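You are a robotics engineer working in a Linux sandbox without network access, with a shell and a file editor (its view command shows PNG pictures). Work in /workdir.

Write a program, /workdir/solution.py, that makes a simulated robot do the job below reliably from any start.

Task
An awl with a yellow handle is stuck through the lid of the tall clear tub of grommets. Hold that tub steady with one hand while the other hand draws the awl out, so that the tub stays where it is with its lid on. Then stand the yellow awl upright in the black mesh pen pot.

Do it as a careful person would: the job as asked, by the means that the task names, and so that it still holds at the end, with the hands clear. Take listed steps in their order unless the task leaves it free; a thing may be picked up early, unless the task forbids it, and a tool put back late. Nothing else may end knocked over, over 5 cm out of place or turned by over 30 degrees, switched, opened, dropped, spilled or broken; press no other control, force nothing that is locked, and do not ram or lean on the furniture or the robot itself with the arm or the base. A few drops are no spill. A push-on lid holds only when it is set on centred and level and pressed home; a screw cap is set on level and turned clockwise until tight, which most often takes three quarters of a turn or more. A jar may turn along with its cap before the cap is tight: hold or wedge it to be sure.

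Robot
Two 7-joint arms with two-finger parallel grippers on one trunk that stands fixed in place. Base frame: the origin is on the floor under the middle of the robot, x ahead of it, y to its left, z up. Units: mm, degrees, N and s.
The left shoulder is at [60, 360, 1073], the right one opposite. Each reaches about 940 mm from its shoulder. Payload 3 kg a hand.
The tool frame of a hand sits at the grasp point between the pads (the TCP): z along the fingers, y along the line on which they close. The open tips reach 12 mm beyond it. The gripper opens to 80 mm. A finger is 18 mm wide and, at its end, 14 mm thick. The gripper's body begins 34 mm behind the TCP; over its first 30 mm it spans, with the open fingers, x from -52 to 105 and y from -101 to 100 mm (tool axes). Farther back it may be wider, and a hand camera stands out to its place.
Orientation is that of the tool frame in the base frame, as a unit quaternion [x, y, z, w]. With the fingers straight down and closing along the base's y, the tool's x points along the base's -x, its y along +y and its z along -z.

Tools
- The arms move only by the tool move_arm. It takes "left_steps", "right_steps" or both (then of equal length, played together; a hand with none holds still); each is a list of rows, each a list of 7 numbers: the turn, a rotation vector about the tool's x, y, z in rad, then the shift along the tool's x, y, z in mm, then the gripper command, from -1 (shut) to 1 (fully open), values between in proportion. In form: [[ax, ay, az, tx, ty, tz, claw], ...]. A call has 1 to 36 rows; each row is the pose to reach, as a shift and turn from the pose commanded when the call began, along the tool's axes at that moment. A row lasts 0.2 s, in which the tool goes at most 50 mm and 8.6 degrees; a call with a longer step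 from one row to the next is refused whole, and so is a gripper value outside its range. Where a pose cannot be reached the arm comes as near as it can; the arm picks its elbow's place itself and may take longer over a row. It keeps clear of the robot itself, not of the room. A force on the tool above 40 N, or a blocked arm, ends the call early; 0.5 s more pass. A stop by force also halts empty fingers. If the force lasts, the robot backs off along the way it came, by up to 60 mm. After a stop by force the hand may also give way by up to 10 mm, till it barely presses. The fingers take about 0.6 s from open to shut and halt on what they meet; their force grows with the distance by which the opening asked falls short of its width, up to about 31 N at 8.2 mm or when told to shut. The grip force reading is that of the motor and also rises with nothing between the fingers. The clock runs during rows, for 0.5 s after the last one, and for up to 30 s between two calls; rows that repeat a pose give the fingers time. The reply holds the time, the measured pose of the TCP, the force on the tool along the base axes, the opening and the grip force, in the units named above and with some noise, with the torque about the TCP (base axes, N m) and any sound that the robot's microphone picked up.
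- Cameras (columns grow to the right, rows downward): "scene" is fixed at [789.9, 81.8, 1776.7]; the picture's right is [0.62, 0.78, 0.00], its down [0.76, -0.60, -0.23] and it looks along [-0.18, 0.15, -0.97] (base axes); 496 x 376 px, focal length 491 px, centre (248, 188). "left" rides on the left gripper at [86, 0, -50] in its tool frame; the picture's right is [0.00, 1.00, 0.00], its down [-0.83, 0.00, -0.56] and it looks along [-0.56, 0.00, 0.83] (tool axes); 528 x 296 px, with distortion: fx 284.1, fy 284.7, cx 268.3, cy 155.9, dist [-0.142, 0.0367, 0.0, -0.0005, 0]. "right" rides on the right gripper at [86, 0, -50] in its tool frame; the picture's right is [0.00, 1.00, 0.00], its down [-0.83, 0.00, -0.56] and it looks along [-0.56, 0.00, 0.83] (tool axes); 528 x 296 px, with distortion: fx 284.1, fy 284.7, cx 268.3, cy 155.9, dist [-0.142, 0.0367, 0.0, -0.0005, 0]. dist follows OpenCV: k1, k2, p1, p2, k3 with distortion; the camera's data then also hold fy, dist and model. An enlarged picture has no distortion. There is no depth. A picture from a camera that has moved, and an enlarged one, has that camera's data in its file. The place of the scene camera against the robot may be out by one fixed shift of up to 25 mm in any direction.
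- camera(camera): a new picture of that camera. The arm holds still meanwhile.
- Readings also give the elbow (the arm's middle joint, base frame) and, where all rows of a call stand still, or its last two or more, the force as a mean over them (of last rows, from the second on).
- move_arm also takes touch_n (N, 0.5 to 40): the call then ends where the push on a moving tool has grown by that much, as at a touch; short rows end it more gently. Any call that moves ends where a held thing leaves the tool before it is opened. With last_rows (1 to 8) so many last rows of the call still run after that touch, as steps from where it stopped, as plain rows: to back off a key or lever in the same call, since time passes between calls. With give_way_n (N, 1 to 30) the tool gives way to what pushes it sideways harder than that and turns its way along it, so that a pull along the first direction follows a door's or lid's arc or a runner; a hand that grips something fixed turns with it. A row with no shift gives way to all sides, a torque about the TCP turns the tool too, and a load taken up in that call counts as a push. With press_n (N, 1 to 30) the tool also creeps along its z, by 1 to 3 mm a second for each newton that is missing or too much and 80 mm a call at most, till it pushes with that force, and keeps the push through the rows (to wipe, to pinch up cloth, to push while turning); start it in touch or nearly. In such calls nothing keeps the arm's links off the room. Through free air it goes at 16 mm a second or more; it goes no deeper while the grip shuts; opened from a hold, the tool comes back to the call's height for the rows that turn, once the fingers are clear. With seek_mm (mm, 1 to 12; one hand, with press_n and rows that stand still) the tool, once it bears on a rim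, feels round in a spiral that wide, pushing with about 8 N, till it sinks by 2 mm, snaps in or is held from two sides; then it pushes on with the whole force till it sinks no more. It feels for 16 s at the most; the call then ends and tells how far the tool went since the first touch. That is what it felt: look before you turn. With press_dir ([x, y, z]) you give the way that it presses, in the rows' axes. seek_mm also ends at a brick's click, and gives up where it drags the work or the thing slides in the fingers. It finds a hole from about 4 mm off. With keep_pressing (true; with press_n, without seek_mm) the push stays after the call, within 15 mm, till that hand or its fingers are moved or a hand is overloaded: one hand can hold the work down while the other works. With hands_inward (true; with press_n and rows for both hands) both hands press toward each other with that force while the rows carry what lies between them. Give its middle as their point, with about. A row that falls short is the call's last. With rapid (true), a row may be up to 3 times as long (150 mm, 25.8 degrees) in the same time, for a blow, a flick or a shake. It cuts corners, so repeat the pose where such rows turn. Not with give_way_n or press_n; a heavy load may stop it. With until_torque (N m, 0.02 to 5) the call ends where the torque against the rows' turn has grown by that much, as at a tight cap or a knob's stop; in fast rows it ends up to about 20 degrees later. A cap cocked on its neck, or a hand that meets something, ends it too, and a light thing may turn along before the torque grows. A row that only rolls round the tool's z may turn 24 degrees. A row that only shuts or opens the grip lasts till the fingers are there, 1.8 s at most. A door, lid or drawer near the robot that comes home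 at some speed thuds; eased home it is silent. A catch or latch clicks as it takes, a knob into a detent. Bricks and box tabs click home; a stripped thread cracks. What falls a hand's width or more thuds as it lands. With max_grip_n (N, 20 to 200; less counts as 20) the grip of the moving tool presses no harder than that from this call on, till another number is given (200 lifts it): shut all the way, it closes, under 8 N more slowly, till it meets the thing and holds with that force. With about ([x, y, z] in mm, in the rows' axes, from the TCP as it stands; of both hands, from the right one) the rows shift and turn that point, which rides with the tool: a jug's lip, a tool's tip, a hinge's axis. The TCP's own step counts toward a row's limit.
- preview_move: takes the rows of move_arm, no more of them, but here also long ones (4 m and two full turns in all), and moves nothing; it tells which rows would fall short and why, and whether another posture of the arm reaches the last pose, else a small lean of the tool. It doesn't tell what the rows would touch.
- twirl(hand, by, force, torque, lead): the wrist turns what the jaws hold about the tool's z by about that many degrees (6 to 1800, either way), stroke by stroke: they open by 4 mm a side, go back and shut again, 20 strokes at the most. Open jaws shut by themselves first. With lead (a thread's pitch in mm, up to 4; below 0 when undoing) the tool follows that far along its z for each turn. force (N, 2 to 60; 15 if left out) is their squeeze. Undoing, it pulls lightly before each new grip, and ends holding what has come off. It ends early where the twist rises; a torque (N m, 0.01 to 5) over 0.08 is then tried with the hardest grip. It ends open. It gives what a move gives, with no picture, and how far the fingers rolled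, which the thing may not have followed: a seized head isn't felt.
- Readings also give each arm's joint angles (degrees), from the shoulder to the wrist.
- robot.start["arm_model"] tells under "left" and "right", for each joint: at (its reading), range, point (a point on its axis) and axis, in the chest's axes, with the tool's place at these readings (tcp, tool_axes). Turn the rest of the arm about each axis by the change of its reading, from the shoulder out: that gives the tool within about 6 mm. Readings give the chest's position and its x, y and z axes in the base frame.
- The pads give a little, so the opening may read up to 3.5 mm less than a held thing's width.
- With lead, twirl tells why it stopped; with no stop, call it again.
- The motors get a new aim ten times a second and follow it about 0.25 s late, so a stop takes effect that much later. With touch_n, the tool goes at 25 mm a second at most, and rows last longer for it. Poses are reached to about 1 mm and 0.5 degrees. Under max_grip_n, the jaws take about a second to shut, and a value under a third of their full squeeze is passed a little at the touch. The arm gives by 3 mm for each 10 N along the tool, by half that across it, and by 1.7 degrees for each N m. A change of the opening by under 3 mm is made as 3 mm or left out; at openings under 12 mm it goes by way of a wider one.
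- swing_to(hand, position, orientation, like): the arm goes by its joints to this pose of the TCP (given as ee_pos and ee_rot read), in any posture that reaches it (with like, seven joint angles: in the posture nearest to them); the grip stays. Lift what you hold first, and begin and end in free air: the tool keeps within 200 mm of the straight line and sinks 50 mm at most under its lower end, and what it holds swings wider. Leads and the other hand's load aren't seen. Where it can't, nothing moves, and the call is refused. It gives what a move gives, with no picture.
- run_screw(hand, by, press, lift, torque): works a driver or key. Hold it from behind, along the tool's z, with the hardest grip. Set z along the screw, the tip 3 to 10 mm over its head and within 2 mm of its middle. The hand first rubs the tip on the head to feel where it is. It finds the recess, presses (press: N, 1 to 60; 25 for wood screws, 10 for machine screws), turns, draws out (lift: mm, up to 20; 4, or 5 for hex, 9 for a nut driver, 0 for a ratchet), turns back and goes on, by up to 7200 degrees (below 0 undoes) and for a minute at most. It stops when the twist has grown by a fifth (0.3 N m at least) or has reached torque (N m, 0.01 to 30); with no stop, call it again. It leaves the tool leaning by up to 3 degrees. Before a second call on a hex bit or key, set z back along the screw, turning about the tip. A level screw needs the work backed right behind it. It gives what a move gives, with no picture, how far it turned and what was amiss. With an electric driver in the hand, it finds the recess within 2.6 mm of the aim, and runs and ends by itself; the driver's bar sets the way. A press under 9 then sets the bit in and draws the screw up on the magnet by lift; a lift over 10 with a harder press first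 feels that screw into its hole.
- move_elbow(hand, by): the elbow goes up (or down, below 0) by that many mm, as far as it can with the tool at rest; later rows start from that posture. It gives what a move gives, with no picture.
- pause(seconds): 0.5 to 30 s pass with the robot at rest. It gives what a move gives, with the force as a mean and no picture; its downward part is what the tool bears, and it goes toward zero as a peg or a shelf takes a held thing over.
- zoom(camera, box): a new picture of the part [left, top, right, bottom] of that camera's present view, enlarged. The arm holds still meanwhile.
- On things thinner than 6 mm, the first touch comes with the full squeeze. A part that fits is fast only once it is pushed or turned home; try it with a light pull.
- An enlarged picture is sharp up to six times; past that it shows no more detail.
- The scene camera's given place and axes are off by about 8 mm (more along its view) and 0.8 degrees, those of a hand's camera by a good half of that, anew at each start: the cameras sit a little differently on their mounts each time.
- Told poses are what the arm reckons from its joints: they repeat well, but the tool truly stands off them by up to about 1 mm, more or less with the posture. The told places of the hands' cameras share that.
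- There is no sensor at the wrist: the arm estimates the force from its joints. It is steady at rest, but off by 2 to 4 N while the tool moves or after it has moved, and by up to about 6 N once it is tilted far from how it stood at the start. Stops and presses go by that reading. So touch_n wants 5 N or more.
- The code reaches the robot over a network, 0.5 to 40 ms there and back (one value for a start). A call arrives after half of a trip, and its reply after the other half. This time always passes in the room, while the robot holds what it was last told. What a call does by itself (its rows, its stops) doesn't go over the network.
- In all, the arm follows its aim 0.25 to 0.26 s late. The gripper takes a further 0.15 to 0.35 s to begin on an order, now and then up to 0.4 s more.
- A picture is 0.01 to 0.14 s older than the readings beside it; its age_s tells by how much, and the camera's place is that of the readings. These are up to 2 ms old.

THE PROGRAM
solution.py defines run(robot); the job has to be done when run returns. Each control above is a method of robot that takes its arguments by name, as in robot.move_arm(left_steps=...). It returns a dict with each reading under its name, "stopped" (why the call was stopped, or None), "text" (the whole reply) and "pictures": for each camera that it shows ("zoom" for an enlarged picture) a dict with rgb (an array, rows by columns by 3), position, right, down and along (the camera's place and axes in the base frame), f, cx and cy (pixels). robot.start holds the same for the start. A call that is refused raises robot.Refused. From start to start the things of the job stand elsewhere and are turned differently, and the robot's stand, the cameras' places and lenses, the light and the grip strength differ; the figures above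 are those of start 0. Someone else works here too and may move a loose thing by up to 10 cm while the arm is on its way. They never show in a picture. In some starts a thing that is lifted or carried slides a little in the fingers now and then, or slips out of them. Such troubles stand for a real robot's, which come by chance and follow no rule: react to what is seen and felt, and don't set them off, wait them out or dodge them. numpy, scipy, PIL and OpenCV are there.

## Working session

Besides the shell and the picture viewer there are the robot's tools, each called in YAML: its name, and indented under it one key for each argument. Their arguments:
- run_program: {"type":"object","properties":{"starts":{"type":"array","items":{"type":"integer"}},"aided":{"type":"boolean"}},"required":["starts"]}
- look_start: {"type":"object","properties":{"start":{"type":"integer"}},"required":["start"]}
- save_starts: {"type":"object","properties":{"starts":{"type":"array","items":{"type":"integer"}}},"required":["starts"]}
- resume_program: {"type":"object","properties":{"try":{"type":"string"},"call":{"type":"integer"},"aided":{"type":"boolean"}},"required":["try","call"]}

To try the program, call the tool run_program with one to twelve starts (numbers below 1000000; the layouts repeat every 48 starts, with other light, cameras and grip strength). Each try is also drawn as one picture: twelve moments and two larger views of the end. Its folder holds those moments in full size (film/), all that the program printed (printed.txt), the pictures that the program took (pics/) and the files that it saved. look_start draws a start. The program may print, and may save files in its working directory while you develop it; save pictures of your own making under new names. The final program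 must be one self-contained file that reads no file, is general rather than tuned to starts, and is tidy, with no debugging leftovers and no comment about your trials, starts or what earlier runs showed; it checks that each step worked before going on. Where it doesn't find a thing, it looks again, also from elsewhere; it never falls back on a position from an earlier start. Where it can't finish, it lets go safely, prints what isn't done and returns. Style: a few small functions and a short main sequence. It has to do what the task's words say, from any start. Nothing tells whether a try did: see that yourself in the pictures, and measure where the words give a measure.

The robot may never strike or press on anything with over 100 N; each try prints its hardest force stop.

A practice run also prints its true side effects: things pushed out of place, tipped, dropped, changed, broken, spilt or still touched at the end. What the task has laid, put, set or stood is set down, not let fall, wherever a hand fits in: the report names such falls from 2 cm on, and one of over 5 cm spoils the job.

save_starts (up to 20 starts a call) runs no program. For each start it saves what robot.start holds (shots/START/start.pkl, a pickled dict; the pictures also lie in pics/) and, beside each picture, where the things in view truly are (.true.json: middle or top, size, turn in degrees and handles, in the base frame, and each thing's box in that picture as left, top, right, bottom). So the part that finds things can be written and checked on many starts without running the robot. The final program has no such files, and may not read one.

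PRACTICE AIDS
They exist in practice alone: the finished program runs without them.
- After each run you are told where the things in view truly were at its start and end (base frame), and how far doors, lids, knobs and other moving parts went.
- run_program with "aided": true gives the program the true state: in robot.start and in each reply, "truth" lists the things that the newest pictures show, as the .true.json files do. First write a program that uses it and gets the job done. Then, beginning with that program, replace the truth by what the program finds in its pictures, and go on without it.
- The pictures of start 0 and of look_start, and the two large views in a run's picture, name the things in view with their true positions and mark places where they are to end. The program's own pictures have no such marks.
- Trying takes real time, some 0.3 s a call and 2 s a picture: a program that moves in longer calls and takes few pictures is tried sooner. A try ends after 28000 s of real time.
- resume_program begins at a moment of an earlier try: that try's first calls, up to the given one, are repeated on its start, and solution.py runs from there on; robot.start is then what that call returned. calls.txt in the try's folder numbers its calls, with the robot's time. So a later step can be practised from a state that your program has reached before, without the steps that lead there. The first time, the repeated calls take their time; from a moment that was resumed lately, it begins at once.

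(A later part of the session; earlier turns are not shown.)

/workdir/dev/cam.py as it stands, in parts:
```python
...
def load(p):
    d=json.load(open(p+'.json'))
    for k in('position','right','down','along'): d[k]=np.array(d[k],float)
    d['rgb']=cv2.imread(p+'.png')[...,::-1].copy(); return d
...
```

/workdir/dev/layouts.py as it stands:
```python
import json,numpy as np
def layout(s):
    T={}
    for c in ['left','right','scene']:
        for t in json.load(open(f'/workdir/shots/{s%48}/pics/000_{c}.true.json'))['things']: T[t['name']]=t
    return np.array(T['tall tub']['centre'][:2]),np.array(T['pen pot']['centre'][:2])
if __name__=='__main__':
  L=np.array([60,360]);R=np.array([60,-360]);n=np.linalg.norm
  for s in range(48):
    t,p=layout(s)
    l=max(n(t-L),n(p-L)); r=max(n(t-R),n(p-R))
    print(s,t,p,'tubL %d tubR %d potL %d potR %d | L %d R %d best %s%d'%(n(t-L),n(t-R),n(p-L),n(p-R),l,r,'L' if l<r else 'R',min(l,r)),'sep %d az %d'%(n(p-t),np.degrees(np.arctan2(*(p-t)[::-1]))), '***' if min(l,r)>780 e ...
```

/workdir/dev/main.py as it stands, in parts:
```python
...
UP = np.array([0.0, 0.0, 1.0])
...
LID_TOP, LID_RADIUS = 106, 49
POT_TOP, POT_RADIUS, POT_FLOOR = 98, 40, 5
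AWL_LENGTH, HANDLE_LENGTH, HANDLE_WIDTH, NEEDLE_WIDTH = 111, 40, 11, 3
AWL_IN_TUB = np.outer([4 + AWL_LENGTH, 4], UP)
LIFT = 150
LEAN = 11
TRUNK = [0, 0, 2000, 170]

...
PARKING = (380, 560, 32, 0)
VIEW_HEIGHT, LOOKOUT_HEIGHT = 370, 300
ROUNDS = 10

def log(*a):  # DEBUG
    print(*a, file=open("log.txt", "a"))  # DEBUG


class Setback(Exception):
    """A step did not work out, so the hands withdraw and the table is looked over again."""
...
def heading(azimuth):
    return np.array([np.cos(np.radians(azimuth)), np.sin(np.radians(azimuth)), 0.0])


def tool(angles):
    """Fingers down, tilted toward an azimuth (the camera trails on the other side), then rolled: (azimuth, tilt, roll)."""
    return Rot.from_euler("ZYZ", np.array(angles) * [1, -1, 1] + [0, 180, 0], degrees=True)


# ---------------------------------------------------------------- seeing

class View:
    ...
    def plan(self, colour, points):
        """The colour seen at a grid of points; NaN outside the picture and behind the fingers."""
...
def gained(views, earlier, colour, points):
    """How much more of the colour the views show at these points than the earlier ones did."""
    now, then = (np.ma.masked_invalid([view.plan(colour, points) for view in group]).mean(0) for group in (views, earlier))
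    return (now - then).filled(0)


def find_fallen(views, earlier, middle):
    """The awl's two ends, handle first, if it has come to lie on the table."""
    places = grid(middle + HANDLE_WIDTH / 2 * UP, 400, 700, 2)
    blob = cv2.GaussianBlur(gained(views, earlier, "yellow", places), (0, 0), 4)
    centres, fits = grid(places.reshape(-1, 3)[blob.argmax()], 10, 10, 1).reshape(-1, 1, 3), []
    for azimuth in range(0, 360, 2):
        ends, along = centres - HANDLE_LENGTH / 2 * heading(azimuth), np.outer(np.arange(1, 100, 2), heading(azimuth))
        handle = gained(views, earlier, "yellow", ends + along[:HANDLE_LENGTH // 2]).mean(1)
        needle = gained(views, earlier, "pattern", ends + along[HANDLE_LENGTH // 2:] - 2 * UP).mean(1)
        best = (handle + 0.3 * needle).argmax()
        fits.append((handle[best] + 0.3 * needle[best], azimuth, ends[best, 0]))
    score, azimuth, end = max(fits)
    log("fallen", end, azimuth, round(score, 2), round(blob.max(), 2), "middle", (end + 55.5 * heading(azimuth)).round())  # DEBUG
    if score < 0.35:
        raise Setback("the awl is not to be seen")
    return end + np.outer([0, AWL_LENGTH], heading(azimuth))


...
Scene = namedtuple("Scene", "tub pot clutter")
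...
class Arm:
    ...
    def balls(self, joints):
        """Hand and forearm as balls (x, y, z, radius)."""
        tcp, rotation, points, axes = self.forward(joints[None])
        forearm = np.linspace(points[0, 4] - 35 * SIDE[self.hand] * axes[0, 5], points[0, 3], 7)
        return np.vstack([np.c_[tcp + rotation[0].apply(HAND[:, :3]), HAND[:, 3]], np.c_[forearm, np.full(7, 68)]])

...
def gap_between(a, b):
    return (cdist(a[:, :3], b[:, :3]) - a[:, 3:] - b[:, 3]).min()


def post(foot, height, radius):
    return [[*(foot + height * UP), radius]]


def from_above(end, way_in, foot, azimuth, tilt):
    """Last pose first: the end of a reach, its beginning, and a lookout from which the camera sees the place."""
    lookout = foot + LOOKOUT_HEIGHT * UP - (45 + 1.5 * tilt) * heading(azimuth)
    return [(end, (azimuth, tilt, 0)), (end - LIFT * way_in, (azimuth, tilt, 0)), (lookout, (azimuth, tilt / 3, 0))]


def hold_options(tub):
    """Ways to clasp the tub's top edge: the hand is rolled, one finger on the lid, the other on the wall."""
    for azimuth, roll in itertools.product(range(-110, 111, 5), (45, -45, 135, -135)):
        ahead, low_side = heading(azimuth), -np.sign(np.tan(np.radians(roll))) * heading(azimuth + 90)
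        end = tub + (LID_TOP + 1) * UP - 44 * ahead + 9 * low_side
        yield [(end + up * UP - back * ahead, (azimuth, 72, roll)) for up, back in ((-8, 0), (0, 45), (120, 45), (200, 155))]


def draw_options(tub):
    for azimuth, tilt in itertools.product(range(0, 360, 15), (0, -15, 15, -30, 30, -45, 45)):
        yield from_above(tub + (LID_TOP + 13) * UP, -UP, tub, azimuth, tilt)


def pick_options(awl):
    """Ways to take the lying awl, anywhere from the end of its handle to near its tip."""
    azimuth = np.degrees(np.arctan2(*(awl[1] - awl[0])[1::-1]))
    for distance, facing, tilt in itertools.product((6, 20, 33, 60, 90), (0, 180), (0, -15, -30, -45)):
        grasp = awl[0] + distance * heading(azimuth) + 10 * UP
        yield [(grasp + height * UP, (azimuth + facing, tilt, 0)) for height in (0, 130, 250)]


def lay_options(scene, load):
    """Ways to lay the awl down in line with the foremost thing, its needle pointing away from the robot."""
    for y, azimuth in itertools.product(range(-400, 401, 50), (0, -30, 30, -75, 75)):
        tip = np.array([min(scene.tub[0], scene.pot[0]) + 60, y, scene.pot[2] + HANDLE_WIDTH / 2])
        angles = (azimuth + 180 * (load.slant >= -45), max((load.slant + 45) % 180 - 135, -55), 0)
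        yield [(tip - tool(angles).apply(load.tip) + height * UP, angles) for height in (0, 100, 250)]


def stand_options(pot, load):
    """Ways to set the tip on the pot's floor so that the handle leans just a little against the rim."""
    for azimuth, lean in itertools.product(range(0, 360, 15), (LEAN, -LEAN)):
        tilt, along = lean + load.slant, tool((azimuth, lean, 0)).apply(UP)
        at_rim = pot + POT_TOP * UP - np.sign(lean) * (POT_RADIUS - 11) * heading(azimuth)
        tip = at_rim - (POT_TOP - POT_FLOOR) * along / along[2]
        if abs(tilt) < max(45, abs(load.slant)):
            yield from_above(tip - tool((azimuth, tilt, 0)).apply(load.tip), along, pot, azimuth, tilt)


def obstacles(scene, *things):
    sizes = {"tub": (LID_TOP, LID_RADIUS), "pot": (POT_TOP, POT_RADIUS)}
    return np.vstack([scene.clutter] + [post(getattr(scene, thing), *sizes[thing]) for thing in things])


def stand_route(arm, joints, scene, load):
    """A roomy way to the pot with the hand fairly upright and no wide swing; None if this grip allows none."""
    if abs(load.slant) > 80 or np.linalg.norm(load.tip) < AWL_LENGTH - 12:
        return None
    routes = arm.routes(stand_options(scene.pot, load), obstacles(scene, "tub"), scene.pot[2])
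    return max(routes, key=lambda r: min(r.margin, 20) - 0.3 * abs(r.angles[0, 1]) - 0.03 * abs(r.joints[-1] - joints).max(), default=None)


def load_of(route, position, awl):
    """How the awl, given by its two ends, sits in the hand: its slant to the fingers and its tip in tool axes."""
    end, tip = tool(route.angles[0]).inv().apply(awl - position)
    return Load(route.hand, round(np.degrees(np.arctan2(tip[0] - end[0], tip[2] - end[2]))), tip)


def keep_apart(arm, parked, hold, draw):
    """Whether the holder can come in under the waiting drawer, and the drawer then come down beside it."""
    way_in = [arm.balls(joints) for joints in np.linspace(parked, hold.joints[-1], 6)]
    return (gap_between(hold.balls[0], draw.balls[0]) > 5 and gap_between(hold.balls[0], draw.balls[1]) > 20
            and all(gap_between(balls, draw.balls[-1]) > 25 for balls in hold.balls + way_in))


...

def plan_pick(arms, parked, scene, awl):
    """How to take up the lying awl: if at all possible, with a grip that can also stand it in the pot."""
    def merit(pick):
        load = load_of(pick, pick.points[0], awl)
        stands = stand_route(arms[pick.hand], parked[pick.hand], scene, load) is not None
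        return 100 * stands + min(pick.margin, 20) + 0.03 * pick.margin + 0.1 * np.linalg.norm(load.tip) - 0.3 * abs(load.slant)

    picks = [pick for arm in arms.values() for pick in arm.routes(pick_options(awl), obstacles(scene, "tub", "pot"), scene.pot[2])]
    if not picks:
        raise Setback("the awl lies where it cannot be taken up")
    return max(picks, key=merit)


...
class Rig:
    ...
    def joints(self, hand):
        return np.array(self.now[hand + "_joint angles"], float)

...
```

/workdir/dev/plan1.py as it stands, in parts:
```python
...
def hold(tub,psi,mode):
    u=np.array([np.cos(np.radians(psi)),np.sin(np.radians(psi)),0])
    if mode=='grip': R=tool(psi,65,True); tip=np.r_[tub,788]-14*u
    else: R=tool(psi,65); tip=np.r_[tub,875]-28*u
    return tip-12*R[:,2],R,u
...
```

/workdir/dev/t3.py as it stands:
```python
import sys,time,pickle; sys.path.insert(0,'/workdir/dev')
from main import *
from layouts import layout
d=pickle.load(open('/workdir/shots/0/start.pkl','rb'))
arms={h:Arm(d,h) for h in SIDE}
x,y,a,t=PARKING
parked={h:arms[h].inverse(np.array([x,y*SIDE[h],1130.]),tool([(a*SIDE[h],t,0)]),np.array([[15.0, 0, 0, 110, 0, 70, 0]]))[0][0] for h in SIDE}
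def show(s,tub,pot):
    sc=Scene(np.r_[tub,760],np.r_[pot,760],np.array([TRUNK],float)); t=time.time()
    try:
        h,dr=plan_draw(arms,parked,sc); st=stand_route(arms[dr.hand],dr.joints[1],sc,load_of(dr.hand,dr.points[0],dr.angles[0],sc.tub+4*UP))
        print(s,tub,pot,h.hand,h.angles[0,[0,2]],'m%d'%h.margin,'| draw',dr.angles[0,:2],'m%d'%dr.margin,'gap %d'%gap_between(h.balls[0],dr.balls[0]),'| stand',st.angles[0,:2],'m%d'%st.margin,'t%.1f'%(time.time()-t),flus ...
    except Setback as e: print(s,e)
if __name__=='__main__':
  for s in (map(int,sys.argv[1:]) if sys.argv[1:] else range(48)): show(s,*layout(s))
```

```bash
cd /workdir; cp dev/main.py dev/main_v5.py; python3 - <<'E'
s=open('dev/main.py').read()
def rep(a,b,cnt=1):
    global s
    assert s.count(a)>=1,a
    s=s.replace(a,b)
def between(a,b,new):
    global s
    i=s.index(a); j=s.index(b,i); s=s[:i]+new+s[j:]
rep("AWL_LENGTH, HANDLE_LENGTH, HANDLE_WIDTH, NEEDLE_WIDTH = 111, 40, 11, 3","AWL_LENGTH, HANDLE_LENGTH, HANDLE_WIDTH = 111, 40, 11")
rep("LIFT = 150\nLEAN = 11\n","LIFT, PULL = 125, 80\nLEAN, SLUMP = 11, 38\n")
rep("VIEW_HEIGHT, LOOKOUT_HEIGHT = 370, 300","VIEW_HEIGHT, WAIT_HEIGHT, CARRY_HEIGHT = 370, 300, 245")
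rep("ROUNDS = 10","ROUNDS = 16")
rep('''def find_fallen(''','''def leaning(pot, azimuth, lean, off_centre):
    """The two ends of an awl that stands in the pot and passes the rim's height so far off centre, toward the azimuth."""
    along = tool((azimuth, -lean, 0)).apply(-UP)
    tip = pot + POT_TOP * UP + off_centre * heading(azimuth) - (POT_TOP - POT_FLOOR) * along / along[2]
    return tip + np.outer([AWL_LENGTH, 0], along)


def find_in_pot(views, earlier, pot):
    """How far and toward which azimuth the awl leans in the pot; None if it is not in there."""
    poses = list(itertools.product((6, 13, 20, 29, SLUMP), range(0, 360, 4)))
    handles = np.array([np.linspace(*leaning(pot, azimuth, lean, POT_RADIUS - 7 + 3 * (lean == SLUMP)), 28)[1:10] for lean, azimuth in poses])
    scores = gained(views, earlier, "yellow", handles).mean(1)
    log("in pot", poses[scores.argmax()], scores.reshape(5, -1).max(1).round(2))  # DEBUG
    return poses[scores.argmax()] if scores.max() > 0.2 else None


def find_fallen(''')
rep("if score < 0.35:","if score < 0.28:")
between('def from_above','def hold_options','''def from_above(end, way_in, over, azimuth, tilt):
    """Last pose first: the end of a reach, its beginning, and a lookout from which the camera sees the place."""
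    lookout = over - (45 + 1.5 * tilt) * heading(azimuth)
    return [(end, (azimuth, tilt, 0)), (end - LIFT * way_in, (azimuth, tilt, 0)), (lookout, (azimuth, tilt / 3, 0))]


def straight_down(end, angles, *further):
    return [(end + move, angles) for move in (0, LIFT * UP, 2 * LIFT * UP, *further)]


''')
rep("-UP, tub, azimuth, tilt)","-UP, tub + WAIT_HEIGHT * UP, azimuth, tilt)")
between('def pick_options','def obstacles','''def pick_options(awl):
    """Ways to take the lying awl by the end of its handle, with the fingers slanting toward the needle."""
    azimuth = np.degrees(np.arctan2(*(awl[0] - awl[1])[1::-1]))
    for tilt in (-45, -30, -15):
        yield straight_down(awl[0] - 6 * heading(azimuth) + 10 * UP, (azimuth, tilt, 0))


def slumped_options(pot, azimuth):
    """Ways to reach into the pot for the handle of an awl that has slid down toward the azimuth."""
    for facing in (0, 180):
        yield straight_down(pot + 14 * heading(azimuth) + 80 * UP, (azimuth + facing, 0, 0))


def rake_options(spot):
    """Ways to set the shut fingertips down just beyond a spot of the lying awl and pull it to the hand's side."""
    for azimuth, tilt in itertools.product(range(0, 360, 20), (-45, -20)):
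        edge = spot - 8 * heading(azimuth) - HANDLE_WIDTH / 2 * UP
        yield straight_down(edge - tool((azimuth, tilt, 0)).apply([-9, 0, 12]), (azimuth, tilt, 0), PULL * heading(azimuth))


def lay_options(scene, load):
    """Ways to lay the awl down as flat as the grip allows, in line with the foremost thing."""
    for y, azimuth in itertools.product(range(-400, 401, 50), (135, 180, 225)):
        tip = np.array([min(scene.tub[0], scene.pot[0]) + 60, y, scene.pot[2] + HANDLE_WIDTH / 2])
        angles = (azimuth, max(load.slant - 90, -55), 0)
        yield straight_down(tip - tool(angles).apply(load.tip), angles)


def stand_options(pot, load):
    """Ways to set the tip on the pot's floor so that the handle leans just a little against the rim."""
    for azimuth, lean in itertools.product(range(0, 360, 15), (LEAN, -LEAN)):
        (end, tip), tilt = leaning(pot, azimuth + 180 * (lean > 0), LEAN, POT_RADIUS - 11), lean + load.slant
        if abs(tilt) < max(45, abs(load.slant)):
            grasp = tip - tool((azimuth, tilt, 0)).apply(load.tip)
            yield from_above(grasp, (tip - end) / AWL_LENGTH, pot + CARRY_HEIGHT * UP, azimuth, tilt)


''')
between('def obstacles','def load_of','''def obstacles(scene, *things, slack=0):
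    sizes = {"tub": (LID_TOP, LID_RADIUS - slack), "pot": (POT_TOP, POT_RADIUS - slack)}
    return np.vstack([scene.clutter] + [post(getattr(scene, thing), *sizes[thing]) for thing in things])


def stand_route(arm, joints, scene, load):
    """A roomy way to the pot with the hand fairly upright and no wide turn from these joint angles."""
    routes = arm.routes(stand_options(scene.pot, load), obstacles(scene, "tub"), scene.pot[2])
    return max(routes, key=lambda r: min(r.margin, 20) - 0.3 * abs(r.angles[0, 1]) - 0.05 * abs(r.joints[2] - joints).max(), default=None)


''')
rep('''gap_between(hold.balls[0], draw.balls[0]) > 5 and gap_between(hold.balls[0], draw.balls[1]) > 20
''','''gap_between(hold.balls[0], draw.balls[0]) > 5 and gap_between(np.vstack(hold.balls), draw.balls[1]) > 15
''')
between('def plan_pick','# ------','''def plan_pick(arms, scene, awl, options, posts):
    """The best of these ways to take the awl with a grip that can also stand it in the pot; None if there is none."""
    picks = [pick for arm in arms.values() for pick in arm.routes(options, posts, scene.pot[2])]
    for pick in sorted(picks, key=lambda r: 0.3 * r.angles[0, 1] - min(r.margin, 20) - 0.03 * r.margin):
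        if stand_route(arms[pick.hand], pick.joints[1], scene, load_of(pick, pick.points[0], awl)):
            return pick
    return None


def openness(scene, route, index):
    """How good a place this point of the route is for the awl: clear of tub and pot, yet near the pot."""
    to_tub, to_pot = np.linalg.norm([scene.tub, scene.pot] - route.points[index], axis=1)
    return min(to_tub, to_pot, 240) - 0.2 * to_pot + min(route.margin, 20)


def plan_rake(arms, scene, awl):
    """How to pull the awl into the open, by its handle rather than its needle, and not toward the table's edge."""
    posts, foremost, plans = obstacles(scene, "tub", "pot", slack=5), min(scene.tub[0], scene.pot[0]) - 50, []
    for distance, arm in itertools.product((10, 25, 60, 95), arms.values()):
        for rake in arm.routes(rake_options(awl[0] + distance / AWL_LENGTH * (awl[1] - awl[0])), posts, scene.pot[2]):
            if rake.points[3, 0] > min(foremost, rake.points[0, 0]):
                plans.append((openness(scene, rake, 3) - 1.5 * distance, rake))
    if not plans:
        raise Setback("the awl lies where no hand gets at it")
    return max(plans, key=lambda plan: plan[0])[1]


def plan_lay(arm, scene, load):
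    lays = arm.routes(lay_options(scene, load), obstacles(scene, "tub", "pot"), scene.pot[2])
    if not lays:
        raise Setback("there is no room to lay the awl down")
    return max(lays, key=lambda lay: openness(scene, lay, 0))


''')
open('dev/main.py','w').write(s)
E
cat > dev/t9.py <<'E'
import sys,time,pickle; sys.path.insert(0,'/workdir/dev')
from t3 import *
rng=np.random.default_rng(int(sys.argv[1]))
from collections import Counter
C=Counter(); T=[]
def azof(v): return np.degrees(np.arctan2(v[1],v[0]))
for n in range(int(sys.argv[2])):
    s=rng.integers(48); tub,pot=layout(s); sc=Scene(np.r_[tub,760],np.r_[pot,760],np.array([TRUNK],float))
    while True:
        mid=tub+rng.choice([0,0.5,1])*(pot-tub)+rng.normal(0,90,2); az=rng.uniform(0,360)
        end=np.r_[mid,765.5]-55*heading(az); pts=end[:2]+np.outer(np.arange(0,111,5),heading(az)[:2])
        if mid[0]<880 and mid[0]>min(tub[0],pot[0])-150 and cdist(pts,[tub,pot]).min()>45: break
    k=[]; awl=end+np.outer([0,111],heading(az)); t=time.time(); H=[]
    try:
        for i in range(6):
            H.append((awl[0,:2].round().astype(int).tolist(),round(azof(awl[1]-awl[0]))))
            p=plan_pick(arms,sc,awl,list(pick_options(awl)),obstacles(sc,'tub','pot'))
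            if p: k.append('pick'); break
            r=plan_rake(arms,sc,awl); pull=heading(r.angles[0,0]); u=(awl[1]-awl[0])/111
            spot=r.points[0]+tool(r.angles[0]).apply([-9,0,12])+8*pull; d=(spot-awl[0])@u; k.append('r'); H.append((round(d),int(r.angles[0,0])))
            for j in range(16):
                u=(awl[1]-awl[0])/111; v=np.cross(UP,u); c=awl[0]+30*u; a,b=4*pull@u,4*pull@v; e=d-30
                vy=b/(1+e*e/500); w=vy*e/500; c=c+a*u+vy*v; u=heading(azof(u)+np.degrees(w)); awl=np.array([c-30*u,c+81*u])
    except Setback as e: k.append('X')
    if k[-1]!='pick' or len(k)>4: print(s,tub,pot,H,k[-1])
    C[''.join(k)]+=1; T.append(time.time()-t)
print(C,np.mean(T),max(T))
E
python3 dev/t9.py 1 60 & python3 dev/t9.py 2 60; wait
```

```text
1 [ 694. -200.] [570.  78.] [([727, -148], -39)] X
30 [650. -55.] [588. 412.] [([662, -138], 159), (10, 280), ([668, -207], 115), (10, 280), ([677, -270], 103), (10, 340), ([743, -288], 146), (10, 220), ([683, -332], 75), (10, 40), ([742, -286], 143), (10, 220)] r
46 [ 650. -103.] [728. 411.] [([667, -227], -74), (10, 280), ([675, -291], -58), (10, 340), ([747, -315], -129), (10, 200), ([676, -337], -63), (10, 20), ([747, -317], -130), (10, 200), ([677, -338], -66), (10, 20)] r
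34 [650. -40.] [568. 152.] [([631, 150], -118)] X
5 [600. -35.] [451.  42.] [([521, 19], -65)] X
46 [ 650. -103.] [728. 411.] [([718, -216], -4), (10, 300), ([757, -281], 71), (10, 240), ([724, -336], 62), (10, 200), ([660, -354], 30), (10, 20), ([724, -335], 58), (10, 200), ([660, -353], 29), (10, 20)] r
Counter({'pick': 31, 'rpick': 16, 'rrpick': 4, 'X': 3, 'rrrpick': 3, 'rrrrrr': 3}) 2.016984454790751 14.844276905059814
36 [650. -57.] [497.  35.] [([406, 75], -58)] X
12 [ 700. -215.] [525. 228.] [([447, 235], 155)] X
18 [650.  10.] [673. 199.] [([652, 122], -1)] X
3 [ 497. -100.] [652. 155.] [([768, 119], 135)] X
5 [600. -35.] [451.  42.] [([291, 65], -9)] X
15 [ 544. -200.] [575. -55.] [([477, -43], -73)] X
13 [700.  27.] [831. 226.] [([636, -16], 122)] X
30 [650. -55.] [588. 412.] [([662, -178], 126), (10, 280), ([670, -243], 106), (10, 240), ([632, -298], 71), (10, 180), ([562, -291], 19), (10, 340), ([632, -319], 90), (10, 160), ([563, -289], 17)] pick
19 [ 549. -100.] [578. 386.] [([479, -226], 76), (10, 280), ([493, -289], 95), (10, 300), ([528, -344], 114), (10, 0), ([598, -337], 163), (10, 20), ([658, -311], -169), (10, 20), ([718, -287], -162), (10, 40)] r
28 [650.  22.] [508. 255.] [([418, 211], 132)] X
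Counter({'pick': 21, 'rpick': 13, 'rrpick': 12, 'X': 8, 'rrrpick': 4, 'rrrrrpick': 1, 'rrrrrr': 1}) 2.3740597407023114 13.61163878440857
```

```bash
cd /workdir; ls; ls dev; wc -l dev/main.py dev/main_v5.py solution.py
```

```text
dev
pics
runs
shots
solution.py
start0
tab.py
cam.py
data.py
data2.py
e1.py
e10.py
e11.py
e12.py
e13.py
e14.py
e15.py
e16.py
e17.py
e18.py
e2.py
e3.py
e4.py
e5.py
e6.py
e7.py
e8.py
e9.py
kin.py
layouts.py
lg.sh
lib.py
main.py
main_chord.py
main_v2.py
main_v3.py
main_v4.py
main_v5.py
mos.py
ortho.py
plan1.py
t1.py
t2.py
t3.py
t4.py
t5.py
t6.py
t7.py
t8.py
t9.py
vis.py
   720 dev/main.py
   682 dev/main_v5.py
   712 solution.py
  2114 total
```

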